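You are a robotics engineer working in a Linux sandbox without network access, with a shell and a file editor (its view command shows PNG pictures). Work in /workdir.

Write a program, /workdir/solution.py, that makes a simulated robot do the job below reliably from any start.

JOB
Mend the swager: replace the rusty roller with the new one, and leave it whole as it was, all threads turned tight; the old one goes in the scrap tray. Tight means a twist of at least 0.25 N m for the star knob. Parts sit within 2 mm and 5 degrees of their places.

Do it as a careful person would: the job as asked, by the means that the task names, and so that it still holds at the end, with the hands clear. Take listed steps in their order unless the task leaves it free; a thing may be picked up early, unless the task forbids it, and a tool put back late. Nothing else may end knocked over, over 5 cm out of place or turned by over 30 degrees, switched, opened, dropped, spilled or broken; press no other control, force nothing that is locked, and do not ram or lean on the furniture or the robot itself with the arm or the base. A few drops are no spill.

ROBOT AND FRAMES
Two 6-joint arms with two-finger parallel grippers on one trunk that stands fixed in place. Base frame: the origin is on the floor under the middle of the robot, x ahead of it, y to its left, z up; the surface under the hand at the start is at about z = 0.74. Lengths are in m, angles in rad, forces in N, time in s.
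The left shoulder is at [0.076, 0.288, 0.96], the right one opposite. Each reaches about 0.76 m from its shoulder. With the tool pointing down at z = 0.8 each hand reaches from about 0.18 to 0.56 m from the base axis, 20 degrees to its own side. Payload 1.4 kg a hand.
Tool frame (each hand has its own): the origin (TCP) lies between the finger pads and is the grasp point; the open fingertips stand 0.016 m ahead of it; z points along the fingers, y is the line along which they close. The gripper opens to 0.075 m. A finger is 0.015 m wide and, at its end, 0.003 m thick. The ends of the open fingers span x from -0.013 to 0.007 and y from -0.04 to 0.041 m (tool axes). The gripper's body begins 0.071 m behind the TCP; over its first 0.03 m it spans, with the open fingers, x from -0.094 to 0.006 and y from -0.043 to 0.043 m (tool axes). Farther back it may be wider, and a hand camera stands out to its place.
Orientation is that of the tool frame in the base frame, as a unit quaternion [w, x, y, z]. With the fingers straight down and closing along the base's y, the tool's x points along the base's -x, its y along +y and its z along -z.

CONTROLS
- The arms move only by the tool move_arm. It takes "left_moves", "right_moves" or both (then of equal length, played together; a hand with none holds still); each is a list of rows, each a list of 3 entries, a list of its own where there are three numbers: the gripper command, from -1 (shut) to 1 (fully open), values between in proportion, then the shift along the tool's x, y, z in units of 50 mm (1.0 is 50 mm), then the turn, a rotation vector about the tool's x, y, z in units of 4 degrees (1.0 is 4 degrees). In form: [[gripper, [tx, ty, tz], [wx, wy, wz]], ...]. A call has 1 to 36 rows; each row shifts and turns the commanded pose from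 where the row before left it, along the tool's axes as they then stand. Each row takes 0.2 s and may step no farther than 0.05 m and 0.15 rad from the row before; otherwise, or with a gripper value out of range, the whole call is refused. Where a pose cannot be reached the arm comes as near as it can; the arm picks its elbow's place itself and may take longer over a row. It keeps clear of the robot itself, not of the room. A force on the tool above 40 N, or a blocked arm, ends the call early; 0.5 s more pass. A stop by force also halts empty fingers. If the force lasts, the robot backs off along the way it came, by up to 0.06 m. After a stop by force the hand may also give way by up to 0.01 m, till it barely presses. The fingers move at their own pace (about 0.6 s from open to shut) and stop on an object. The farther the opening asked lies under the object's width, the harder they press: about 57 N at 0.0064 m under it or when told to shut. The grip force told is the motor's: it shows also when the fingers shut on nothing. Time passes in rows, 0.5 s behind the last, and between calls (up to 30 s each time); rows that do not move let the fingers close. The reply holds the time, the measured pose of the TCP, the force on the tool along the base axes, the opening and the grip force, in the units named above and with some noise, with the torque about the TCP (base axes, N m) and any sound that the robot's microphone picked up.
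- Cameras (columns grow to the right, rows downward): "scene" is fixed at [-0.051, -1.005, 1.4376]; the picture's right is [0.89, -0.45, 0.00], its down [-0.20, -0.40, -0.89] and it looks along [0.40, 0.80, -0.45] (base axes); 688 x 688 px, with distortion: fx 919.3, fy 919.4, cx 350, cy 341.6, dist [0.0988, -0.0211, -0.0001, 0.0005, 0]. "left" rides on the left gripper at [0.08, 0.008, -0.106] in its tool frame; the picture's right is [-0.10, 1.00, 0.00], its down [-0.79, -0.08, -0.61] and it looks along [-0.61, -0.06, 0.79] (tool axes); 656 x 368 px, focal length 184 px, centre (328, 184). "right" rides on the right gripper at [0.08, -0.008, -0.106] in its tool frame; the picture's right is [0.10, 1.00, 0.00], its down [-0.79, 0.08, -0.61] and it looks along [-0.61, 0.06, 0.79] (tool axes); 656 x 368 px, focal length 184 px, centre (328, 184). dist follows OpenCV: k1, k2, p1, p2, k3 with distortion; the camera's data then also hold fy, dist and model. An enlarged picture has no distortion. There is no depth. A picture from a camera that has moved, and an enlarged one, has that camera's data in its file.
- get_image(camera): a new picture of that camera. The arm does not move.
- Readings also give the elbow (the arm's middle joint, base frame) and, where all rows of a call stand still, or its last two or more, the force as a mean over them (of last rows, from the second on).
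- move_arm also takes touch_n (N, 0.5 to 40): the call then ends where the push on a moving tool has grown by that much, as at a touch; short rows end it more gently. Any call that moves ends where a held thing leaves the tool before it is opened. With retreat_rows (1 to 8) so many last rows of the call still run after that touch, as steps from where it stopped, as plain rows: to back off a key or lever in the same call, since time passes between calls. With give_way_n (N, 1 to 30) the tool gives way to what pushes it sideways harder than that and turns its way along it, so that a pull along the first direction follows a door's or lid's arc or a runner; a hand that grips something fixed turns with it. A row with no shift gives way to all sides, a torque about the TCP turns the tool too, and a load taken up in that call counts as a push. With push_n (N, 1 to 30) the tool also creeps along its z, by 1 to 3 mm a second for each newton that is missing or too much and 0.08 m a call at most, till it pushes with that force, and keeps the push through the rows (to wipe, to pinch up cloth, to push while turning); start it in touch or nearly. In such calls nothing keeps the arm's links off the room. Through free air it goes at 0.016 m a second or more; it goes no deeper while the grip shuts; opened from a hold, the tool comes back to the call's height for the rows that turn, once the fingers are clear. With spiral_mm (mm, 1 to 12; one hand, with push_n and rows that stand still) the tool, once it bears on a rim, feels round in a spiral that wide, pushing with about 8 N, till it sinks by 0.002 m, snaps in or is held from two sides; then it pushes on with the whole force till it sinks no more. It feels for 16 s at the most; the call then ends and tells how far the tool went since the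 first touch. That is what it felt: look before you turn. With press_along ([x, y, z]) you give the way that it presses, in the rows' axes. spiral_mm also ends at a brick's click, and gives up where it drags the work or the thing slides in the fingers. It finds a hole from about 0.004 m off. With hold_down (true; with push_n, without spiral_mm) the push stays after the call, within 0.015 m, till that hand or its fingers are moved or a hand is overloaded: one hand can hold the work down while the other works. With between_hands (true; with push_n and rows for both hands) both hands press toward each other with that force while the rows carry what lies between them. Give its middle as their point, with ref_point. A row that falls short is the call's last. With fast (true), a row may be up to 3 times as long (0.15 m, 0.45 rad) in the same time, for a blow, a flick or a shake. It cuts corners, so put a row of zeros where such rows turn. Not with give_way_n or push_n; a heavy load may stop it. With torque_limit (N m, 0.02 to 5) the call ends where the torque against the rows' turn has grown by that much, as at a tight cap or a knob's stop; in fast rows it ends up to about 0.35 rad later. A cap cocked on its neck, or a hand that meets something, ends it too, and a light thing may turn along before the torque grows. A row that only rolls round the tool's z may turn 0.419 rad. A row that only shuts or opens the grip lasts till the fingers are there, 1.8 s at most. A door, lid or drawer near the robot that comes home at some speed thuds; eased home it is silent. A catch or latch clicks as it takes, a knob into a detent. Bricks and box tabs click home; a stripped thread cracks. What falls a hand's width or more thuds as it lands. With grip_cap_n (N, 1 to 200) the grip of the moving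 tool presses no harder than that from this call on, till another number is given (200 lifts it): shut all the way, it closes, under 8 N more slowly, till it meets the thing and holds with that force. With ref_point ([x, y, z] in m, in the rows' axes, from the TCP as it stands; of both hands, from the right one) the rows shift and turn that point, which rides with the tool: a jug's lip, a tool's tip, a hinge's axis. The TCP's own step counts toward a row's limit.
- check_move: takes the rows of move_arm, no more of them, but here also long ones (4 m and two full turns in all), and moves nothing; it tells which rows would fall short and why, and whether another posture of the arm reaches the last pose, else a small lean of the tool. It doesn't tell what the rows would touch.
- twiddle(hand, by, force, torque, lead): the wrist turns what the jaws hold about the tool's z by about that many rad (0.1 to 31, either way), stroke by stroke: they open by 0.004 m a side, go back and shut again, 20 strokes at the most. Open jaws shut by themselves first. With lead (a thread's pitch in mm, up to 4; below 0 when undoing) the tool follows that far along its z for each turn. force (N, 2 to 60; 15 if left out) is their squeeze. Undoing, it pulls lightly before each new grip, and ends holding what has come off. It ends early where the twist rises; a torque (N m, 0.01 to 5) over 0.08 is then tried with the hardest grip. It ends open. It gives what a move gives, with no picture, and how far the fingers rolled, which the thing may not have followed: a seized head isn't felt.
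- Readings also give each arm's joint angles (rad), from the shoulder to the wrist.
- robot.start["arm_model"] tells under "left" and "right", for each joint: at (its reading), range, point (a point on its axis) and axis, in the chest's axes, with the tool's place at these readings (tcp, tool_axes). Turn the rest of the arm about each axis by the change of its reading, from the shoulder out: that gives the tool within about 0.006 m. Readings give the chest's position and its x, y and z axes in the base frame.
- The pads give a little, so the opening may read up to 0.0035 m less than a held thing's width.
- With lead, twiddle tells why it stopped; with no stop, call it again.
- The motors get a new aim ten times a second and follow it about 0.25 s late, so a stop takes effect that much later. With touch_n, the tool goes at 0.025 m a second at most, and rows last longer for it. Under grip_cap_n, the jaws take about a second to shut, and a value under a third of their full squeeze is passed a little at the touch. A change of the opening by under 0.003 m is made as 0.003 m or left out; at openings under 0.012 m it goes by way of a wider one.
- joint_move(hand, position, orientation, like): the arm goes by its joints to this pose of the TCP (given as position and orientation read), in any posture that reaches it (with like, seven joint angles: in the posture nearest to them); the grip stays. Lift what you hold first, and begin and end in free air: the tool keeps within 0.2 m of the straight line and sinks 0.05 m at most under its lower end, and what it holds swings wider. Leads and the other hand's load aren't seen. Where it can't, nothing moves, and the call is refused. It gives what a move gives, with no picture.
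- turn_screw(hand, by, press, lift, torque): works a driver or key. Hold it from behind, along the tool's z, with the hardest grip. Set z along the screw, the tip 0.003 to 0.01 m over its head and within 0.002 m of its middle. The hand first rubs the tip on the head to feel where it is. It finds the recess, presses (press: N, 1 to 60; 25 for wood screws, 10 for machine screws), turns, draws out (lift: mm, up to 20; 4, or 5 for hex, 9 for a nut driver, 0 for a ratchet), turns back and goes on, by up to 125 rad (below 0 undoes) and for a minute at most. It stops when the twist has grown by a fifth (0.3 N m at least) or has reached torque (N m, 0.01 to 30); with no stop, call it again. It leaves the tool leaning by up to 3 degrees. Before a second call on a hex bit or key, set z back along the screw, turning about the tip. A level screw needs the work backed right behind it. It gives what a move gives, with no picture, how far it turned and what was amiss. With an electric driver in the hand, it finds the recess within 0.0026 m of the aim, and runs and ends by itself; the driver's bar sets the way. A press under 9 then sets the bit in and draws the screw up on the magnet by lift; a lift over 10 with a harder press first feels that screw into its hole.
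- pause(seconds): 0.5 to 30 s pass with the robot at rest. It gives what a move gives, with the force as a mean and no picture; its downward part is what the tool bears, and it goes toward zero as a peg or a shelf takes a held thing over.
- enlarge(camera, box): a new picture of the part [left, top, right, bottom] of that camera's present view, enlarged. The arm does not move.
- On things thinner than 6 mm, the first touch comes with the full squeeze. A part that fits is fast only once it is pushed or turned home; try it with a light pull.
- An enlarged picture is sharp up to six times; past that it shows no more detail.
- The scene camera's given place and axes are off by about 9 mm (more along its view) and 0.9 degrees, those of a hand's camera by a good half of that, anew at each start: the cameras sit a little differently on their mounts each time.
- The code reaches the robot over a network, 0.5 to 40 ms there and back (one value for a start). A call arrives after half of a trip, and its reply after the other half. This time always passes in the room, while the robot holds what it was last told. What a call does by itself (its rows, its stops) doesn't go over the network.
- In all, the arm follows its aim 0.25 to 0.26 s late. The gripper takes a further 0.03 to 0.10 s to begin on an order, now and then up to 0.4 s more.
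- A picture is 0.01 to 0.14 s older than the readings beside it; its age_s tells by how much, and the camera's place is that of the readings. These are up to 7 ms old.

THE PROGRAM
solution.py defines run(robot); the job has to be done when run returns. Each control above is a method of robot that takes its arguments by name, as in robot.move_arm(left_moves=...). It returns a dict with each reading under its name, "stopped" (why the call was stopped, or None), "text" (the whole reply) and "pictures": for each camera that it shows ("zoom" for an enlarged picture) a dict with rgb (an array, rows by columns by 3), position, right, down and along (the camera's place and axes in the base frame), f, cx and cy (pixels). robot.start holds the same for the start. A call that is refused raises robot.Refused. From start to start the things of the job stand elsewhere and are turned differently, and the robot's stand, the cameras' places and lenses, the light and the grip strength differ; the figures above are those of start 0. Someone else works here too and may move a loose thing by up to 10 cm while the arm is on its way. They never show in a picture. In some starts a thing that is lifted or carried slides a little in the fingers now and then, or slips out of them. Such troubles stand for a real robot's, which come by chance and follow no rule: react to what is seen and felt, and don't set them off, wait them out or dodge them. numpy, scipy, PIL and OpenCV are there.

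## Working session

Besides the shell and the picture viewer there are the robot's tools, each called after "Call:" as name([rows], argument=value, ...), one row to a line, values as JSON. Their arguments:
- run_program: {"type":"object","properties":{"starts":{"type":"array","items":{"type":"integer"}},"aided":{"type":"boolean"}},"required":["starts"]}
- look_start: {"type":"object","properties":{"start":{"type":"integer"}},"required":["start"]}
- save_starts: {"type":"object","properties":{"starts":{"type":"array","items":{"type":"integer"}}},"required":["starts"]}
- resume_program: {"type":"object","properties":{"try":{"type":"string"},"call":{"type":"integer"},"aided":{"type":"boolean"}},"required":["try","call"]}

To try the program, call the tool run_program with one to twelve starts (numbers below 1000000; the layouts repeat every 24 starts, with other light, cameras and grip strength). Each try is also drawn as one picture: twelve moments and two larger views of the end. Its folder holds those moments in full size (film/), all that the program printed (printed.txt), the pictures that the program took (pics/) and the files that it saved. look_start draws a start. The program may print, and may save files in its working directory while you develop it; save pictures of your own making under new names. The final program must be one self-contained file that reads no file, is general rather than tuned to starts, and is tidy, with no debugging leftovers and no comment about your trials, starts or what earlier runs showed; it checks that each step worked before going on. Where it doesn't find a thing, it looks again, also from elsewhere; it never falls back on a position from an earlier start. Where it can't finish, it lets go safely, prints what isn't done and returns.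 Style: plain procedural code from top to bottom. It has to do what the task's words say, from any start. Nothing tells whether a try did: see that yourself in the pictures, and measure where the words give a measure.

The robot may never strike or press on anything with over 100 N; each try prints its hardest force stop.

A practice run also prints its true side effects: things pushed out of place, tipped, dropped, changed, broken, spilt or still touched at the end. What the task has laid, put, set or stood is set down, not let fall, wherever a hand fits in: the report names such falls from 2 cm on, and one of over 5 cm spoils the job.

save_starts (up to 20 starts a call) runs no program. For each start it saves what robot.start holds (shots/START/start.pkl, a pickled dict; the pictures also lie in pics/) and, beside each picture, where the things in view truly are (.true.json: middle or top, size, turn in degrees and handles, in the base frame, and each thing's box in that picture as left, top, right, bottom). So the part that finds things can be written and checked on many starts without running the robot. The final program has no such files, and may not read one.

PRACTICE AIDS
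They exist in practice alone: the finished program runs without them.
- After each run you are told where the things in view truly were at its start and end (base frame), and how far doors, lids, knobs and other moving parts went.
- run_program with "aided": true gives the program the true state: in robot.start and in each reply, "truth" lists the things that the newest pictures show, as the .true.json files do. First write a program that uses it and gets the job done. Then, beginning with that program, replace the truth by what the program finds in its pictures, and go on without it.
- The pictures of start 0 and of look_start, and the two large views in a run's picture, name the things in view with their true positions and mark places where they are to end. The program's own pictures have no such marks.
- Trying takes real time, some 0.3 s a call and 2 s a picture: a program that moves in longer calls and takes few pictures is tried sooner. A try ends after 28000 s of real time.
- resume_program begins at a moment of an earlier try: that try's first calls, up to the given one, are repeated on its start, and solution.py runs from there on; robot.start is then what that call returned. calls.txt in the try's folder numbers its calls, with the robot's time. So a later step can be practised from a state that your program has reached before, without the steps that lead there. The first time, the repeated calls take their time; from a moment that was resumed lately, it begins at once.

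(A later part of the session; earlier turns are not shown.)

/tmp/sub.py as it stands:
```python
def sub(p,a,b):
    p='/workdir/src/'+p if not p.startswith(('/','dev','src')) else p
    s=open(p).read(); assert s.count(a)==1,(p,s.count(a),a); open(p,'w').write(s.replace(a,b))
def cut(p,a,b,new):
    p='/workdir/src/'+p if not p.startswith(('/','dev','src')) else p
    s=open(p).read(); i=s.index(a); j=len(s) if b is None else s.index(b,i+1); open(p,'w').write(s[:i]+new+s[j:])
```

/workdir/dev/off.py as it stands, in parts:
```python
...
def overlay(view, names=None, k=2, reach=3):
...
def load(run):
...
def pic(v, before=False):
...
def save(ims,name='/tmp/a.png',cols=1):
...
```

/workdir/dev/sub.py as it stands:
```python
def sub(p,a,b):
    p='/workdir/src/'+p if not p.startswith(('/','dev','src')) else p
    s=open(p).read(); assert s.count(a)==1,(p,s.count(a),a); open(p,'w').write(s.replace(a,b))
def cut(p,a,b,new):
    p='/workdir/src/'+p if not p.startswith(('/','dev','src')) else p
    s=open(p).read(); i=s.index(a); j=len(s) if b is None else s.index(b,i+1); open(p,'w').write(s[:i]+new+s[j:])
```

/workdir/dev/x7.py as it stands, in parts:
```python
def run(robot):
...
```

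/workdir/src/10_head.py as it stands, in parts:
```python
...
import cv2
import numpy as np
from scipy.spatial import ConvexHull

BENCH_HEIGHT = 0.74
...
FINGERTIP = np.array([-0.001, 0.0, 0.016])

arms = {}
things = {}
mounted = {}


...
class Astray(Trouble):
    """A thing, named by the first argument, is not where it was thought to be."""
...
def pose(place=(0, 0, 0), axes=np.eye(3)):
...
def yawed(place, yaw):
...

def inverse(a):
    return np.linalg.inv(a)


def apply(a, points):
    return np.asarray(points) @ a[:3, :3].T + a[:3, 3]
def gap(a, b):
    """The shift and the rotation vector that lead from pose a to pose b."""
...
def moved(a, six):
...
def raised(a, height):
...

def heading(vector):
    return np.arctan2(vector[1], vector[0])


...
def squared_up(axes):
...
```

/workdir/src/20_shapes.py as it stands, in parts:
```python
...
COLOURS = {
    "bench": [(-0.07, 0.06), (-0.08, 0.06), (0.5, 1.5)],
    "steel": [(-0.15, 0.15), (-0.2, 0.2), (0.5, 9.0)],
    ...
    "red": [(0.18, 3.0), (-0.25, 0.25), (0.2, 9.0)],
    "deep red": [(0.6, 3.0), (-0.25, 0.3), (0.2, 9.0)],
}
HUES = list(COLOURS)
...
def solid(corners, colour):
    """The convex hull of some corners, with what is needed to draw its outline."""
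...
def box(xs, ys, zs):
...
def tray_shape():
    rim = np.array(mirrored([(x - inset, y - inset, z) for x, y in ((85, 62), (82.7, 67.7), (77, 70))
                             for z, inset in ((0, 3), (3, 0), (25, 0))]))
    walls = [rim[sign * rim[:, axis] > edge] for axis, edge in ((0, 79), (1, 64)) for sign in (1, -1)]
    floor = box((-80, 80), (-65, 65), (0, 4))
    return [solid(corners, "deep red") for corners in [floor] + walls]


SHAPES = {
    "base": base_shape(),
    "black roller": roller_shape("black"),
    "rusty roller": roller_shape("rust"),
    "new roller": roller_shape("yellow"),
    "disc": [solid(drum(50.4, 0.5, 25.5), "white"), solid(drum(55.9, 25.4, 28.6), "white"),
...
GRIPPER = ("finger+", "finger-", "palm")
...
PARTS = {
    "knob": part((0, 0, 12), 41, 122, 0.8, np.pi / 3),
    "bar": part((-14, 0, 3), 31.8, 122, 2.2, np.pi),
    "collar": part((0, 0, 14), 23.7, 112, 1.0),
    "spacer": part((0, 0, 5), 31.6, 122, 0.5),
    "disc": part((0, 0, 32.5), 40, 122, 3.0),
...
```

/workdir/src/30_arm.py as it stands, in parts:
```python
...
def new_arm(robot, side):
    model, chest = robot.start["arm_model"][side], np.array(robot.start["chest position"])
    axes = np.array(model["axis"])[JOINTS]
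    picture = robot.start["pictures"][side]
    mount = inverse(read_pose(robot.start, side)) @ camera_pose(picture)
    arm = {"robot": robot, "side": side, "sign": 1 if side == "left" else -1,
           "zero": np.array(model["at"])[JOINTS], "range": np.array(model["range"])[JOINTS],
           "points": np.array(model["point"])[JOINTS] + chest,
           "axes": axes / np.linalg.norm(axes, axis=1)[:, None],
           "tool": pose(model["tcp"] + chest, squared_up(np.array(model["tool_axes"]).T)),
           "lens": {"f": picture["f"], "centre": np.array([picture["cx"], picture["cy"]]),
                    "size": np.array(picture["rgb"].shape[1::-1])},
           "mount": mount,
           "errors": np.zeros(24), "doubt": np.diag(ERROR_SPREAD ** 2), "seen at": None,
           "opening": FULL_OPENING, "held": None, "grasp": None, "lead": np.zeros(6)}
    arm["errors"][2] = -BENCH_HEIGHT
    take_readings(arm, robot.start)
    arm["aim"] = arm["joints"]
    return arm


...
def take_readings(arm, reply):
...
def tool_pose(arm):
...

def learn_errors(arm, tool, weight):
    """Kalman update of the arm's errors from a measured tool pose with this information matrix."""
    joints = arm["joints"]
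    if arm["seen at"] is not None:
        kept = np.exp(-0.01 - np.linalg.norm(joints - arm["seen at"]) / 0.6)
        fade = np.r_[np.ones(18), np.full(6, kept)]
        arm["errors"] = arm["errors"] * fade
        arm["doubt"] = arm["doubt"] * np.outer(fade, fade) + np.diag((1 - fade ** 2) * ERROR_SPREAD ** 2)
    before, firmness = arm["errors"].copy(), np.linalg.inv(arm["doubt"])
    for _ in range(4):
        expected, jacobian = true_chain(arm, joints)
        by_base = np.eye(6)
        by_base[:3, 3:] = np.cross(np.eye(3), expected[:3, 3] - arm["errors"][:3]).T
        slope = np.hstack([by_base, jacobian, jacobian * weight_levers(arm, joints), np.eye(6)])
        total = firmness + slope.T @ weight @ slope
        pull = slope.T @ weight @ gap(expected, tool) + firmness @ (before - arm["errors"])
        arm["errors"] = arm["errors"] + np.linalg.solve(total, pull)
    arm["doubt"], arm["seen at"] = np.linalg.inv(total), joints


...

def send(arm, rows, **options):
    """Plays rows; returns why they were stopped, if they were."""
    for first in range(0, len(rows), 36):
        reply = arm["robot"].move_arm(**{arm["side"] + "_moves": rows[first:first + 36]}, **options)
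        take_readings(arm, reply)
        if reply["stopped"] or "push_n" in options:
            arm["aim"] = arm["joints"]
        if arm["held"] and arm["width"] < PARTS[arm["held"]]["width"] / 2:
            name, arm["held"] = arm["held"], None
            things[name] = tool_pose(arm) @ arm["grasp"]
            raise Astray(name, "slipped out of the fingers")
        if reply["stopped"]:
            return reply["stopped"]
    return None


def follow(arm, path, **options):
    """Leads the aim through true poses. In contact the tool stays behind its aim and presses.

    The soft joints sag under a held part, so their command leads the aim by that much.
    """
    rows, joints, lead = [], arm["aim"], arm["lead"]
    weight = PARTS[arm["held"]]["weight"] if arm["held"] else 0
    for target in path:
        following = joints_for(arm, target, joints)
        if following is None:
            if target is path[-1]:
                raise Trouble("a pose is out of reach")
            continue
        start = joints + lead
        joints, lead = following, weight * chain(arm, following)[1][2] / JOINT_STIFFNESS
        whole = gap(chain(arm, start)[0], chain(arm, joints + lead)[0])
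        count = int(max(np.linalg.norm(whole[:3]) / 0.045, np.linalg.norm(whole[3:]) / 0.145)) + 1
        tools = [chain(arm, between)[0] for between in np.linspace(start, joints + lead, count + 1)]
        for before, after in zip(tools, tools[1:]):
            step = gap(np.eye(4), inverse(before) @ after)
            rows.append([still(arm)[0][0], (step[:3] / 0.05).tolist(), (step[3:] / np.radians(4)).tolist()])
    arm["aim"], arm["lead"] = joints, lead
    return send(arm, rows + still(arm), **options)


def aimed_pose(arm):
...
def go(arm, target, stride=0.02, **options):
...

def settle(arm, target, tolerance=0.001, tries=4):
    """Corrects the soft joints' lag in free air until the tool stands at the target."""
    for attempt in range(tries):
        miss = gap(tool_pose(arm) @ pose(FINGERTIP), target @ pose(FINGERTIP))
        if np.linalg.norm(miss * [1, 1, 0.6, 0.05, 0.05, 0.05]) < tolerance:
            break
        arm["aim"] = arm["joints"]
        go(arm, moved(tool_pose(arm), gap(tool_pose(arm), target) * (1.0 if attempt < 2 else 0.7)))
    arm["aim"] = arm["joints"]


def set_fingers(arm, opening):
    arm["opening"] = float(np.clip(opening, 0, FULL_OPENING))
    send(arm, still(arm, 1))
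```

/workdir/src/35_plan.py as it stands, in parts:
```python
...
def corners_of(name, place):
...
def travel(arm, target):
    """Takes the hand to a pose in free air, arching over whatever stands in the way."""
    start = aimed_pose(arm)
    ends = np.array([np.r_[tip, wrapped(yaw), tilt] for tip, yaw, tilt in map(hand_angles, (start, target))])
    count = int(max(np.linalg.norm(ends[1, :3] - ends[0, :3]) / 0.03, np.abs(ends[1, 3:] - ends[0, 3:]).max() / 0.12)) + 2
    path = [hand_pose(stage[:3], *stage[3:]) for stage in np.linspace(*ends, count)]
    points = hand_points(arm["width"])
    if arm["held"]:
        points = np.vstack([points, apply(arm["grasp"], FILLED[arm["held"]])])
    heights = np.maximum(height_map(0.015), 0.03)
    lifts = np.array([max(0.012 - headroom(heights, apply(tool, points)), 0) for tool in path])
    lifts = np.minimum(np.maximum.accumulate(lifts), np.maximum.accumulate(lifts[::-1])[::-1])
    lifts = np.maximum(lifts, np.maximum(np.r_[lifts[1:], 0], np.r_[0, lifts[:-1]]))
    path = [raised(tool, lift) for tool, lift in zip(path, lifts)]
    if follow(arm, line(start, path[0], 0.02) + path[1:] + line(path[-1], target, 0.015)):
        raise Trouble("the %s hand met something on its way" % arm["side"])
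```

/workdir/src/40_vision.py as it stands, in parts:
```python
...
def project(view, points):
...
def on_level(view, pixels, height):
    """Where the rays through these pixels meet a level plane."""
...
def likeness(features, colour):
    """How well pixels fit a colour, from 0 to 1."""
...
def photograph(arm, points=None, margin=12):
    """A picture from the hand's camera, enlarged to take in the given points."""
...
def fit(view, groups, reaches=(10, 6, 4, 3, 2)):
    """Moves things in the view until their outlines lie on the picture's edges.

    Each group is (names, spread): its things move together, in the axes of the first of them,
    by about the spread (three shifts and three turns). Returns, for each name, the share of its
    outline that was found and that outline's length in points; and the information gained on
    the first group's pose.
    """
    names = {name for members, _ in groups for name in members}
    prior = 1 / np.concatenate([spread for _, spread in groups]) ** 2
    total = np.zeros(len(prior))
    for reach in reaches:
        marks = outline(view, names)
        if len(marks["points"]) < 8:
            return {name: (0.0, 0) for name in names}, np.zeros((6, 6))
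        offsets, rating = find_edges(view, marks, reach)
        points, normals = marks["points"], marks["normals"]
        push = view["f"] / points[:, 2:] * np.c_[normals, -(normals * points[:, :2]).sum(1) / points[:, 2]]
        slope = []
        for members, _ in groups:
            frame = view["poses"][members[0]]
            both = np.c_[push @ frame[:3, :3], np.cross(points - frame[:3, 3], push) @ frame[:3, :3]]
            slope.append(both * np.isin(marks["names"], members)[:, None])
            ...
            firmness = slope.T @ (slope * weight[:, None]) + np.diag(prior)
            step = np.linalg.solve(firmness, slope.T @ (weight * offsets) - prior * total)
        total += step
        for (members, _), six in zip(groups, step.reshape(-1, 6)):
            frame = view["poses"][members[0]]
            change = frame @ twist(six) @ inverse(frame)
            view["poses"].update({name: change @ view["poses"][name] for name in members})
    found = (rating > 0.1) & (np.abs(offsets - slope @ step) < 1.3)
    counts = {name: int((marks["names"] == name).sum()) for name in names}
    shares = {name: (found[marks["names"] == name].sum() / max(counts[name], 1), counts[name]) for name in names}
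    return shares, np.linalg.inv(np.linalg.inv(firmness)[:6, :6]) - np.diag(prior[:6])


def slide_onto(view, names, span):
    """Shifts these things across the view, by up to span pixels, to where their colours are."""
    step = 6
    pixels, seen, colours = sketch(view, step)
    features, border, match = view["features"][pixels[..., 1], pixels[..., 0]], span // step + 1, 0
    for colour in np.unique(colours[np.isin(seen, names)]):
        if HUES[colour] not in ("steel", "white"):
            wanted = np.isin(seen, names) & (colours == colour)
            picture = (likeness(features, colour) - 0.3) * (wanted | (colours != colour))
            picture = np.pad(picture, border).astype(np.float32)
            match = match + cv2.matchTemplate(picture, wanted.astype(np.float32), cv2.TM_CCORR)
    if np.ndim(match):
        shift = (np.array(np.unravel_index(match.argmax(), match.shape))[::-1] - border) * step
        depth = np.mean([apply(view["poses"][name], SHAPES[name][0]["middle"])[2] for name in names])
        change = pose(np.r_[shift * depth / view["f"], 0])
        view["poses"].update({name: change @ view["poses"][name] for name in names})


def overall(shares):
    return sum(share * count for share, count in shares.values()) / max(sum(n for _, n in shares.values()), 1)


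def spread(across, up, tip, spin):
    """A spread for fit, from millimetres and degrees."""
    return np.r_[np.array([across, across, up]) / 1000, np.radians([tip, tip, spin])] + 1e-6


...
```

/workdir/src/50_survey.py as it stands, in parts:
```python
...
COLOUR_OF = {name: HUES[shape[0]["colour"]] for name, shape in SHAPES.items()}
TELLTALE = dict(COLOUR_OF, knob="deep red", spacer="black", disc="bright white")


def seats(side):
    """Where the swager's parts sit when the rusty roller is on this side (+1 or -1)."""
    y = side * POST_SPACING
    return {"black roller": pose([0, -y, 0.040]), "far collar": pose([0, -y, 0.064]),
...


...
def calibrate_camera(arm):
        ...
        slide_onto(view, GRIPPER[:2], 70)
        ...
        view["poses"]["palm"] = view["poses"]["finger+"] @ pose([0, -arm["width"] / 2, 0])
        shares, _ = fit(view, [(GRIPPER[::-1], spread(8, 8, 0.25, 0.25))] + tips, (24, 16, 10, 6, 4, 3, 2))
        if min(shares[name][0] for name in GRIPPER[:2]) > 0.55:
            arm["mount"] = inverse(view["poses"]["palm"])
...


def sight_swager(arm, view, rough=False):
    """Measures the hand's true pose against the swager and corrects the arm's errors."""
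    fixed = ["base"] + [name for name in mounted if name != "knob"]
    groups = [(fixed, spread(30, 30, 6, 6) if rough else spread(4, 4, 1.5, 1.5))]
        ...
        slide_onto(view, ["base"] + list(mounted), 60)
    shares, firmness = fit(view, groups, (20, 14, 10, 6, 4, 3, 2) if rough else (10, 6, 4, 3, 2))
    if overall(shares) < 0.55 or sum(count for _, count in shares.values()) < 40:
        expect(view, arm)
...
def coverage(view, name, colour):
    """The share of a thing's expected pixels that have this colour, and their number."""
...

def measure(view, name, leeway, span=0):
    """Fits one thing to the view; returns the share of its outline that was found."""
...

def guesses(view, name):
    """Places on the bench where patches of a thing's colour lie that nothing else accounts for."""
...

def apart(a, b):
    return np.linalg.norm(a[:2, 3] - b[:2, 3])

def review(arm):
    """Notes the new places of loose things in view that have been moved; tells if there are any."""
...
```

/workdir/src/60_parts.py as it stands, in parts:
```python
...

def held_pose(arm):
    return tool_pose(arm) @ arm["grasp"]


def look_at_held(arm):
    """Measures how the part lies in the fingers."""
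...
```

View /tmp/a.png

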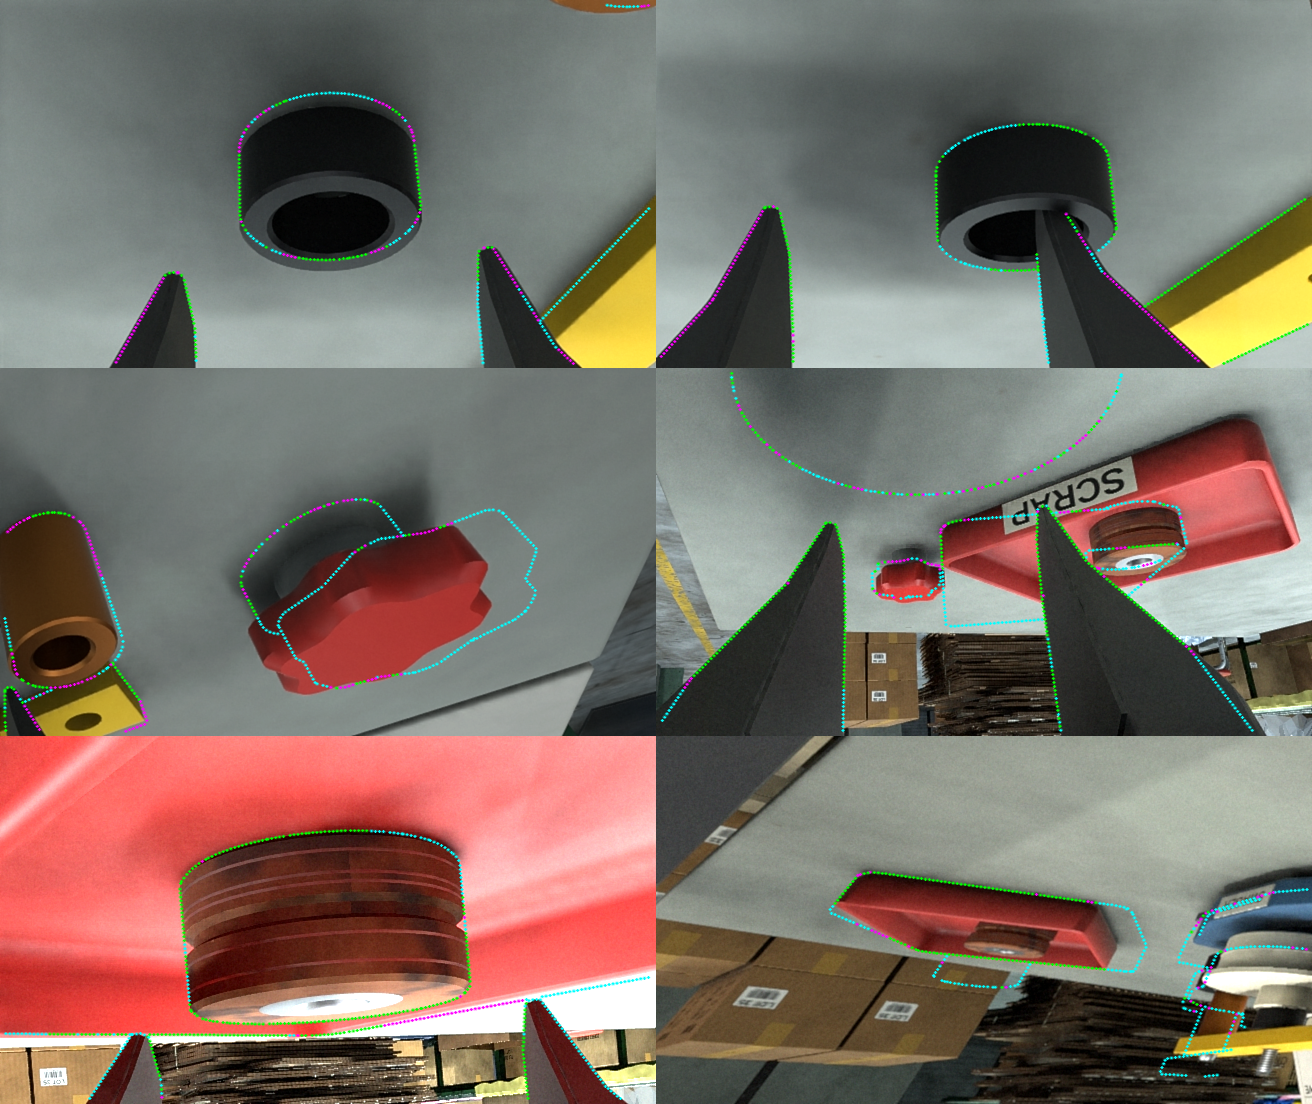

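```bash
cd /workdir; cp -r src dev/src_017; cd dev; cat > q.py <<'E'
exec(open('sub.py').read())
# ---- head
sub('10_head.py','''arms = {}
things = {}
mounted = {}
''','''arms = {}       # side: all that is known of that arm
things = {}     # name: pose of each thing that is not in a hand
seats = {}      # name: pose in which the part belongs on the swager
mounted = set()
lost = set()
done = set()
''')
sub('10_head.py','''def inverse(a):
    return np.linalg.inv(a)


''','')
sub('10_head.py','''import numpy as np
''','''import numpy as np
from numpy.linalg import inv as inverse, norm
''')
sub('10_head.py','''def heading(vector):''','''def at_height(a, height):
    return raised(a, height - a[2, 3])


def apart(a, b):
    return norm(a[:2, 3] - b[:2, 3])


def heading(vector):''')
# ---- arm
sub('30_arm.py','kept = np.exp(-0.01 - ','kept = np.exp(-0.2 - ')
cut('30_arm.py','def send(arm','def follow(arm','''def send(arm, rows, **options):
    """Plays rows; returns why they were stopped, if they were."""
    for first in range(0, len(rows), 36):
        reply = arm["robot"].move_arm(**{arm["side"] + "_moves": rows[first:first + 36]}, **options)
        take_readings(arm, reply)
        if reply["stopped"]:
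            arm["aim"], arm["lead"] = arm["joints"], np.zeros(6)
        name = arm["held"]
        if name and (arm["width"] < 0.7 * PARTS[name]["width"] or "left the tool" in (reply["stopped"] or "")):
            things[name], arm["held"] = held_pose(arm), None
            raise Astray(name, "slipped out of the fingers")
        if reply["stopped"]:
            return reply["stopped"]
    return None


''')
sub('30_arm.py','''def learn_errors(''','''def held_pose(arm):
    return tool_pose(arm) @ arm["grasp"]


def learn_errors(''')
cut('30_arm.py','def settle(arm','def set_fingers(','''def rise(arm, height):
    go(arm, raised(tool_pose(arm), height), 0.01)


def sink(arm, depth):
    """Lowers the aim by a depth; returns how far the tool follows."""
    before = tool_pose(arm)[2, 3]
    go(arm, raised(aimed_pose(arm), -depth), 0.005)
    return before - tool_pose(arm)[2, 3]


def settle(arm, target, tolerance, tries=4):
    """Corrects the soft joints' lag until the tool stands at the target; tells if it came close.

    If it did, the tool is in free air, and what the command now has beyond the aim is kept.
    """
    for gain in [1.0, 1.0] + [0.7] * (tries - 2) + [0.0]:
        miss = gap(tool_pose(arm) @ pose(FINGERTIP), target @ pose(FINGERTIP))
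        distance = norm(miss * [1, 1, 0.6, 0.05, 0.05, 0.05])
        if distance < tolerance or not gain:
            break
        go(arm, moved(aimed_pose(arm), gain * gap(tool_pose(arm), target)))
    if distance < 0.004:
        arm["aim"] = arm["joints"]
    return distance < 0.004


''')
sub('35_plan.py','''    start = aimed_pose(arm)
    ends =''','''    arm["aim"] = arm["joints"]
    start = aimed_pose(arm)
    ends =''')
# ---- vision
sub('40_vision.py','''by about the spread (three shifts and three turns). Returns, for each name, the share of its
    outline that was found and that outline's length in points; and the information gained on
    the first group's pose.
''','''by about the spread (three shifts and three turns). Returns, for each point of the outlines,
    whether it was found and how it moves with the first group; and the information gained on
    that group's pose.
''')
sub('40_vision.py','''            return {name: (0.0, 0) for name in names}, np.zeros((6, 6))''','''            return np.zeros(1, bool), np.zeros((1, 6)), np.zeros((6, 6))''')
cut('40_vision.py','    counts = {name: int(','def slide_onto','''    return found, slope[:, :6], inverse(inverse(firmness)[:6, :6]) - np.diag(prior[:6])


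''')
sub('40_vision.py','''            picture = (likeness(features, colour) - 0.3) * (wanted | (colours != colour))
''','''            hue = HUES.index("black") if HUES[colour] == "dark" else colour
            picture = (likeness(features, hue) - 0.3) * (wanted | (colours != colour))
''')
cut('40_vision.py','def overall(','def spread(','')
sub('50_survey.py','''        shares, _ = fit(view, [(GRIPPER[::-1], spread(8, 8, 0.25, 0.25))] + tips, (24, 16, 10, 6, 4, 3, 2))
        if min(shares[name][0] for name in GRIPPER[:2]) > 0.55:''','''        found = fit(view, [(GRIPPER[::-1], spread(8, 8, 0.25, 0.25))] + tips, (24, 16, 10, 6, 4, 3, 2))[0]
        if found.mean() > 0.62:''')
sub('50_survey.py','''[name for name in mounted if name != "knob"]''','''sorted(mounted - {"knob"})''')
sub('50_survey.py','''    shares, firmness = fit(''','''    found, _, firmness = fit(''')
sub('50_survey.py','''    if overall(shares) < 0.55 or sum(count for _, count in shares.values()) < 40:''','''    if found.mean() < 0.55 or len(found) < 40:''')
sub('50_survey.py','def seats(side):','def assembly(side):')
cut('50_survey.py','def measure(view','def guesses(','''def measure(view, name, leeway, starts):
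    """Fits one thing to the view from several starts and keeps the best; rates it from 0 to 1.

    The rating is the share of the outline that was found. It is cut where the missing part is
    what would pin the thing in one direction, as the ends of the bar do.
    """
    best = (0.0, starts[0])
    for start in starts:
        view["poses"][name] = start
        found, slope, _ = fit(view, [([name], leeway)], (20, 14, 10, 6, 4, 3, 2))
        if len(found) >= 40:
            across = slope[:, :2]
            whole = across.T @ across + 1e-3 * np.eye(2)
            weakest = np.linalg.eigvals(inverse(whole) @ across[found].T @ across[found]).real.min()
            rating = min(found.mean(), 1.6 * weakest)
            if rating > best[0] + 0.03:
                best = rating, view["poses"][name]
        if best[0] > 0.8:
            break
    view["poses"][name] = best[1]
    return best[0]


def recognise(view, name, doubt):
    """The place of a thing that stands upright near where the view expects it; None if it doesn't."""
    expected, eye = view["poses"][name], view["eye"]
    middle = SHAPES[name][0]["middle"]
    slide_onto(view, [name], int((0.02 + doubt) * view["f"] / max(expected[2, 3], 0.05)))
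    shift = on_level(view, project(view, apply(view["poses"][name], [middle])), apply(eye @ expected, middle)[2])
    slid = pose(eye[:3, :3].T @ (shift[0] - apply(eye @ expected, middle))) @ expected
    yaws = (0, 0.35, -0.35) if name in ("knob", "tray") else (0,)
    leeway = spread(1000 * doubt, 2.5, 0.7, 15 * (name in ("knob", "tray", "bar")))
    rating = measure(view, name, leeway, [start @ yawed([0, 0, 0], yaw) for yaw in yaws for start in (expected, slid)])
    seen = eye @ view["poses"][name]
    view["stats"] = rating, coverage(view, name, COLOUR_OF[name])[0], seen
    if rating * (0.6 + 0.4 * coverage(view, name, COLOUR_OF[name])[0]) < 0.52:
        return None
    return yawed(seen[:3, 3], heading(seen[:, 0])) if abs(seen[2, 3] - (eye @ expected)[2, 3]) < 0.012 else None


def look_at(arm, name, guess, doubt=0.01):
    """Looks closely at where a thing should be standing; notes its place if it is there."""
    before, things[name] = things.get(name), guess
    seen = recognise(photograph(arm, corners_of(name, guess), 12 + 1200 * doubt), name, doubt)
    things[name] = before if seen is None else seen
    if things[name] is None:
        del things[name]
    return seen is not None


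''')
cut('50_survey.py','def apart(a','def review(','')
E
python q.py; cat > t_look.py <<'E'
exec(open('off.py').read())
import sys
from multiprocessing import Pool
MID={'knob':14.2,'bar':5,'collar':16.5,'spacer':7,'disc':21.5,'rusty roller':12,'new roller':12,'tray':12}
def one(run):
    cv2.setNumThreads(1)
    d=load(run); out=[]; V=d['views']
    for i,v in enumerate(V[:-1]):
        g=V[i+1]['groups']
        if v['groups'] is None and g and len(g)==1 and V[i+1]['n']==v['n'] and g[0][1][1]>0.001:
            name=g[0][0][0]; w=pic(v); doubt=g[0][1][0]
            w['poses']={n:pose(P[:3,3],squared_up(P[:3,:3])) for n,P in w['poses'].items()}
            r=recognise(w,name,doubt); ra,co,seen=w['stats']; t=v['truth'].get(name)
            e=apply(seen,[0,0,MID[name]/1000])*1000-t[:3] if t else np.full(3,np.nan)
            out.append((run[-11:],v['n'],name,r is not None,ra,co,e,apart(seen,w['eye']),doubt))
    return out
if __name__=='__main__':
    R=sum(Pool(4).map(one,sys.argv[1:]),[])
    print(len(R),'accepted',sum(r[3] for r in R))
    for r in R:
        e=norm(r[6][:2]); sc=r[4]*(.6+.4*r[5])
        if (r[3] and (e>18 or sc<.62)) or (not r[3] and (e<15 or sc>.42)): print(r[0],r[1],r[2],r[3],'%.2f %.2f'%(r[4],r[5]),r[6].round(0),'d %.2f'%r[7],'%.3f'%r[8])
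E
nproc; time python t_look.py ../runs/016_start* ../runs/017_start*
```

```text
2
281 accepted 203
/016_start0 20 new roller False 0.00 0.65 [-0. 15. -0.] d 0.38 0.025
/016_start1 212 rusty roller False 0.85 0.74 [-3. -4.  6.] d 0.13 0.006
/016_start1 219 rusty roller True 0.83 0.74 [-3. 25. -5.] d 0.66 0.025
/016_start1 237 rusty roller False 0.00 0.52 [ 2. -5. -4.] d 0.63 0.025
/017_start0 182 spacer True 0.62 0.98 [-2.  2.  0.] d 0.14 0.006
/017_start0 210 tray False 0.19 0.93 [ 1. -4.  3.] d 0.16 0.015
/017_start0 287 spacer True 0.55 0.88 [-2.  5. -1.] d 0.13 0.010
/017_start1 207 tray False 0.98 1.00 [-1. -3.  4.] d 0.13 0.015
/017_start1 209 tray True 0.68 0.73 [ 10. -13.  -8.] d 0.22 0.025
/017_start1 211 tray False 0.98 1.00 [-0. -3.  4.] d 0.13 0.015
/017_start1 213 tray True 0.66 0.73 [ 10. -13.  -8.] d 0.22 0.025
/017_start1 361 collar False 0.35 0.90 [-1.  1.  1.] d 0.12 0.003
/017_start1 393 tray True 0.58 0.77 [-4. 74. -5.] d 0.68 0.025
017_start13 204 bar False 0.00 0.95 [ -5. -10.   0.] d 0.18 0.025
017_start13 231 rusty roller True 0.68 0.56 [ 0. -1.  5.] d 0.14 0.006
017_start13 371 collar False 0.43 0.90 [-1.  0.  1.] d 0.11 0.003
/017_start2 215 tray False 0.24 0.84 [ 8. -2. 17.] d 0.16 0.015
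/017_start5 221 tray False 0.42 1.00 [ 5. -9.  3.] d 0.15 0.015
/017_start5 223 tray True 0.61 0.68 [  7. -12.  -7.] d 0.23 0.025
/017_start5 225 tray False 0.37 1.00 [ 6. -8.  4.] d 0.14 0.015
/017_start5 227 tray True 0.64 0.68 [  7. -12.  -7.] d 0.23 0.025
/017_start5 229 tray False 0.45 1.00 [ 6. -8.  3.] d 0.14 0.015
/017_start5 236 rusty roller True 0.77 0.37 [-2. -2.  4.] d 0.15 0.006
/017_start5 364 collar False 0.41 0.91 [-1.  1.  1.] d 0.11 0.003
/017_start5 480 knob False 0.51 1.00 [-115. -307.  -76.] d 0.07 0.025
/017_start8 18 new roller True 0.58 0.84 [-9. 17. -4.] d 0.58 0.025
/017_start8 234 tray True 0.89 0.60 [-12.  43.   2.] d 0.37 0.025
/017_start8 257 knob True 0.91 0.88 [ 9. 29.  2.] d 0.49 0.025
/017_start8 302 tray True 0.60 0.72 [30. -4. -6.] d 0.33 0.025
/017_start8 316 tray False 0.35 0.79 [ 4. 12.  8.] d 0.36 0.025
/017_start8 416 collar False 0.35 0.90 [-1.  1.  1.] d 0.12 0.003
real	0m23.679s
user	0m45.745s
sys	0m0.503s
```

```bash
cd /workdir/dev; cat > v_look.py <<'E'
exec(open('off.py').read())
import sys
ims=[]
for a in sys.argv[1:]:
    run,n=a.split(':'); d=load('../runs/'+run); V=d['views']
    i=[i for i,v in enumerate(V) if v['n']==int(n) and v['groups'] is None][0]
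    g=V[i+1]['groups']; name=g[0][0][0]; w=pic(V[i]); w['poses']={n:pose(P[:3,3],squared_up(P[:3,:3])) for n,P in w['poses'].items()}
    recognise(w,name,g[0][1][0]); ims.append(overlay(w,{name},k=1))
save(ims,cols=2)
E
python v_look.py 017_start0:210 017_start1:209 017_start5:221 017_start5:223 017_start1:361 017_start0:287
```

```text
(no output)
```

View /tmp/a.png

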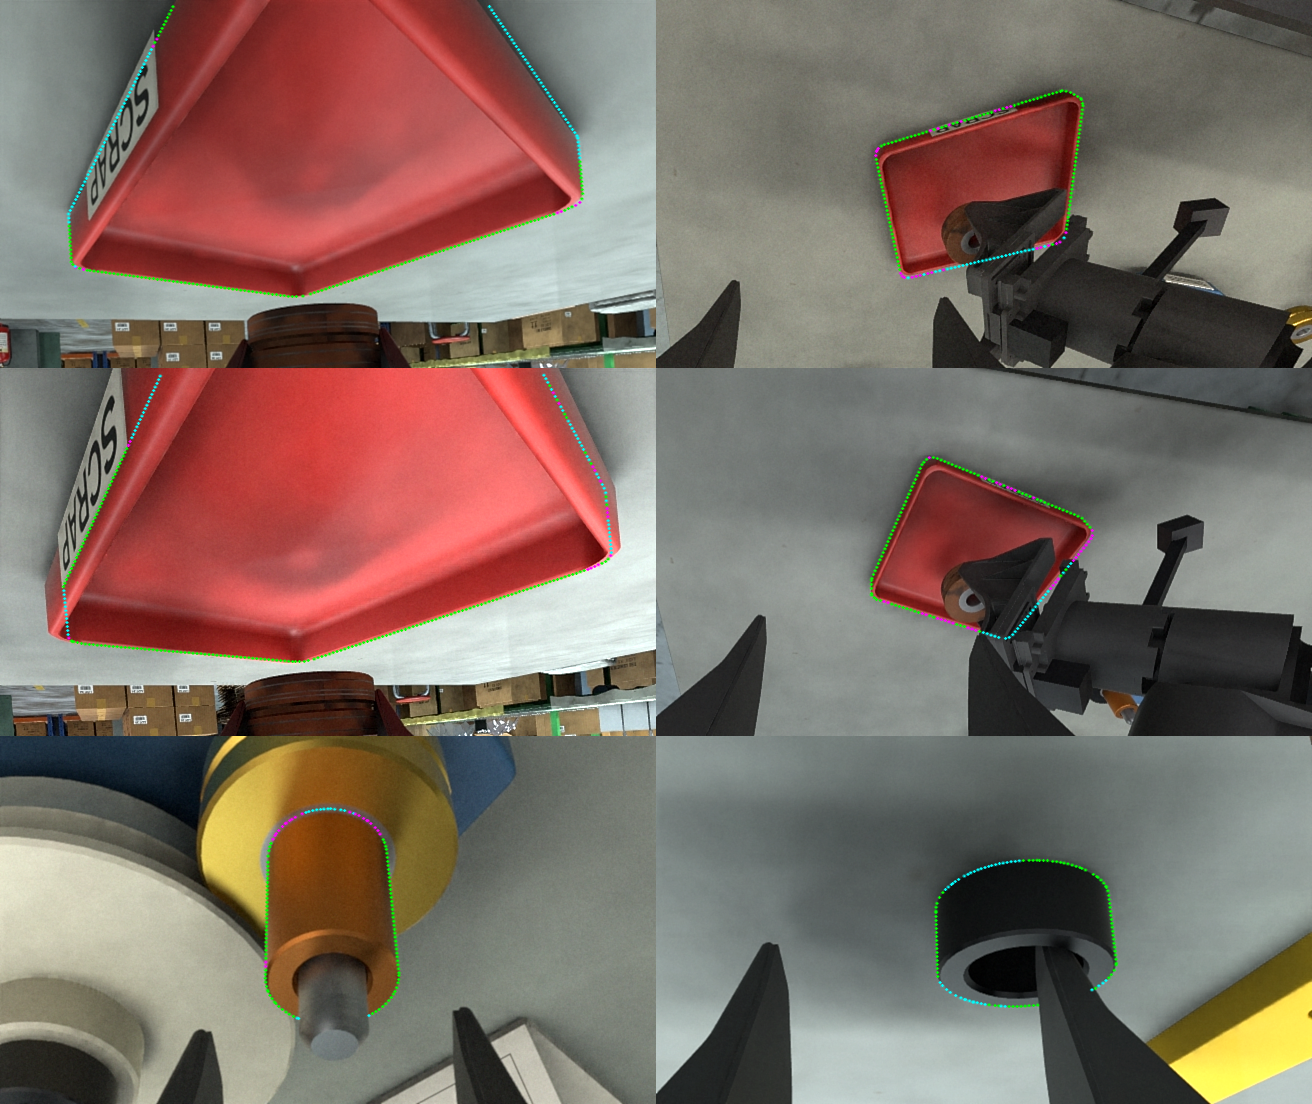

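```bash
cd /workdir/dev; cat > q.py <<'E'
exec(open('sub.py').read())
sub('20_shapes.py','(-0.08, 0.06), (0.5, 1.5)]','(-0.08, 0.06), (0.27, 1.5)]')
cut('50_survey.py','def measure(view','def look_at(','''def measure(view, name, leeway, starts):
    """Fits one thing to the view from several starts and keeps the best; rates it from 0 to 1.

    The rating is the share of the outline that was found. For things with straight sides, it is
    cut where the missing part is what would pin them in one direction, as the bar's ends do.
    """
    best = (0.0, starts[0])
    for start in starts:
        view["poses"][name] = start
        found, slope, _ = fit(view, [([name], leeway)], (40, 28) * (name == "tray") + (20, 14, 10, 6, 4, 3, 2))
        rating = found.mean() * (len(found) >= 35)
        if rating and name in ("bar", "tray"):
            across = slope[:, :2]
            pinned = inverse(across.T @ across + 1e-3 * np.eye(2)) @ across[found].T @ across[found]
            rating = min(rating, 1.6 * np.linalg.eigvals(pinned).real.min())
        if rating > best[0] + 0.03:
            best = rating, view["poses"][name]
        if best[0] > 0.8:
            break
    view["poses"][name] = best[1]
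    return best[0]


def recognise(view, name, doubt):
    """The place of a thing that stands upright near where the view expects it; None if it doesn't."""
    eye, middle = view["eye"], SHAPES[name][0]["middle"]
    expected = eye @ view["poses"][name]
    if expected[2, 3] < 0.025:
        expected = at_height(expected, 0.002)
    slide_onto(view, [name], int((0.02 + doubt) * view["f"] / max(view["poses"][name][2, 3], 0.05)))
    centre = on_level(view, project(view, apply(view["poses"][name], [middle])), apply(expected, middle)[2])[0]
    slid = pose(centre - apply(expected, middle)) @ expected
    yaws = (0, 0.35, -0.35) if name in ("knob", "tray") else (0,)
    starts = [inverse(eye) @ start @ yawed([0, 0, 0], yaw) for yaw in yaws for start in (expected, slid)]
    rating = measure(view, name, spread(1000 * doubt, 2.5, 0.7, 15 * (name in ("knob", "tray", "bar"))), starts)
    seen = eye @ view["poses"][name]
    view["stats"] = rating, coverage(view, name, COLOUR_OF[name])[0], seen
    if rating * (0.6 + 0.4 * coverage(view, name, COLOUR_OF[name])[0]) < 0.52 or abs(seen[2, 3] - expected[2, 3]) > 0.013:
        return None
    return yawed(seen[:3, 3], heading(seen[:, 0]))


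''')
E
python q.py; time python t_look.py ../runs/016_start* ../runs/017_start*
```

```text
281 accepted 215
/016_start1 219 rusty roller True 0.80 0.73 [-4. 28. -4.] d 0.65 0.025
/016_start8 20 new roller True 0.60 0.82 [-10.  15.  -2.] d 0.58 0.025
/017_start0 210 tray False 0.17 0.97 [ 9. -9.  2.] d 0.16 0.015
/017_start1 209 tray True 0.69 0.73 [ 10. -13.  -7.] d 0.22 0.025
/017_start1 213 tray True 0.66 0.73 [ 10. -13.  -8.] d 0.22 0.025
/017_start1 393 tray False 0.57 0.76 [-6. 82. -4.] d 0.67 0.025
017_start13 204 bar False 0.00 0.90 [ -5. -10.   2.] d 0.18 0.025
017_start13 231 rusty roller True 0.70 0.56 [ 0. -1.  5.] d 0.14 0.006
/017_start2 213 tray True 0.57 0.80 [-1. 15.  8.] d 0.14 0.015
/017_start2 215 tray False 0.49 0.95 [22. -8. 20.] d 0.17 0.015
/017_start2 217 tray True 0.64 0.87 [-17.  -3.   0.] d 0.38 0.025
/017_start2 270 tray True 0.73 0.94 [ 3. 20. -4.] d 0.54 0.025
/017_start5 221 tray False 0.26 0.98 [ 6. -6.  3.] d 0.14 0.015
/017_start5 223 tray True 0.63 0.68 [  7. -12.  -6.] d 0.23 0.025
/017_start5 225 tray False 0.27 0.98 [ 6. -6.  4.] d 0.14 0.015
/017_start5 227 tray True 0.65 0.68 [  7. -12.  -7.] d 0.23 0.025
/017_start5 229 tray False 0.28 0.98 [ 6. -6.  4.] d 0.14 0.015
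/017_start5 236 rusty roller True 0.73 0.37 [-1. -3.  5.] d 0.16 0.006
/017_start5 238 rusty roller False 0.59 0.60 [  4. -15.  -2.] d 0.22 0.025
/017_start5 462 knob False 0.45 0.97 [-200. -140.  -74.] d 0.58 0.025
/017_start5 472 knob False 0.47 0.78 [109.  60. -74.] d 0.50 0.025
/017_start5 480 knob False 0.49 1.00 [-116. -308.  -75.] d 0.07 0.025
/017_start8 18 new roller False 0.51 0.83 [-11.  21.  -1.] d 0.57 0.025
/017_start8 234 tray True 0.93 0.63 [-9. 31.  2.] d 0.38 0.025
/017_start8 257 knob True 0.82 0.88 [10. 34.  3.] d 0.48 0.025
/017_start8 302 tray True 0.59 0.77 [ 1. 16. 10.] d 0.29 0.025
/017_start8 303 knob False 0.49 0.99 [27. 60.  2.] d 0.28 0.025
/017_start8 316 tray False 0.45 0.78 [14.  1.  3.] d 0.38 0.025
real	0m25.057s
user	0m48.352s
sys	0m0.555s
```

```bash
cd /workdir/dev; cat > q.py <<'E'
exec(open('off.py').read())
ims=[]
for run,n in (('017_start5',221),('017_start0',210),('017_start2',215)):
    d=load('../runs/'+run); V=d['views']
    i=[i for i,v in enumerate(V) if v['n']==int(n) and v['groups'] is None][0]
    w=pic(V[i]); w['poses']={n:pose(P[:3,3],squared_up(P[:3,:3])) for n,P in w['poses'].items()}
    recognise(w,'tray',0.015); ims.append(overlay(w,{'tray'},k=1))
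    m=likeness(w['features'],HUES.index('deep red')); b=likeness(w['features'],0); r=likeness(w['features'],HUES.index('red'))
    ims.append((np.dstack([m,b,r])*255).astype(np.uint8))
save(ims,cols=2)
E
python q.py
```

```text
(no output)
```

View /tmp/a.png

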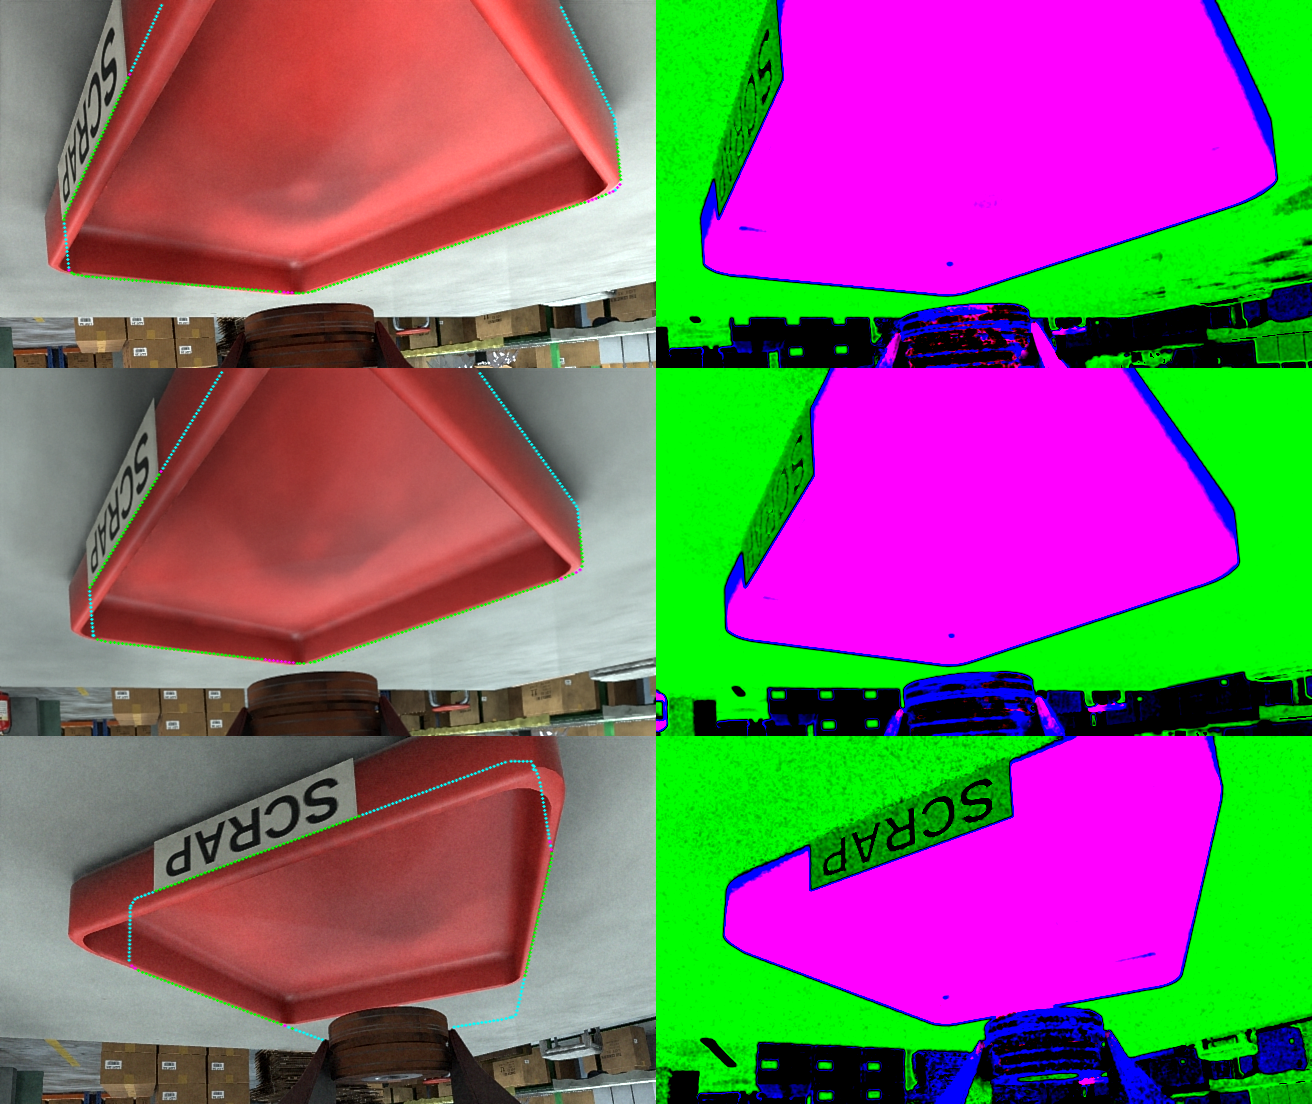

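```bash
cd /workdir/dev; cat > q.py <<'E'
exec(open('sub.py').read())
sub('20_shapes.py','''    return [solid(corners, "deep red") for corners in [floor] + walls]''','''    labels = [solid(box((-42, 42), (69 * sign, 70.6 * sign), (-0.3, 21)), "steel") for sign in (1, -1)]
    return [solid(corners, "red") for corners in [floor] + walls] + labels''')
sub('50_survey.py','dict(COLOUR_OF, knob="deep red",','dict(COLOUR_OF, knob="deep red", tray="deep red",')
E
python q.py; time python t_look.py ../runs/016_start* ../runs/017_start* | grep -v "knob\|roller"
```

```text
281 accepted 213
/016_start0 17 tray True 0.59 0.99 [-1.  1. -5.] d 0.28 0.025
/016_start8 17 tray False 0.46 0.98 [11. -3. -4.] d 0.25 0.025
/017_start0 16 tray True 0.57 1.00 [-1.  0. -4.] d 0.28 0.025
/017_start1 213 tray True 0.66 0.80 [ 10. -13.  -7.] d 0.22 0.025
/017_start1 393 tray False 0.89 0.95 [  2.  11. -19.] d 0.74 0.025
017_start13 204 bar False 0.00 0.90 [ -5. -10.   2.] d 0.18 0.025
/017_start2 213 tray True 0.65 0.82 [-20.  27.  14.] d 0.12 0.015
/017_start2 215 tray False 0.48 0.96 [22. -8. 20.] d 0.17 0.015
/017_start2 217 tray True 0.66 0.95 [-18.  -3.   1.] d 0.38 0.025
/017_start5 223 tray True 0.61 0.75 [  7. -12.  -7.] d 0.23 0.025
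/017_start5 227 tray True 0.65 0.76 [  7. -12.  -7.] d 0.23 0.025
/017_start8 16 tray False 0.45 0.99 [10. -5. -5.] d 0.25 0.025
/017_start8 302 tray False 0.54 0.83 [22.  2. -0.] d 0.32 0.025
real	0m25.634s
user	0m48.924s
sys	0m0.570s
```

```bash
cd /workdir/dev; python v_look.py 017_start0:16 017_start8:16 017_start2:213 017_start2:215 017_start13:204 017_start8:302
```

```text
(no output)
```

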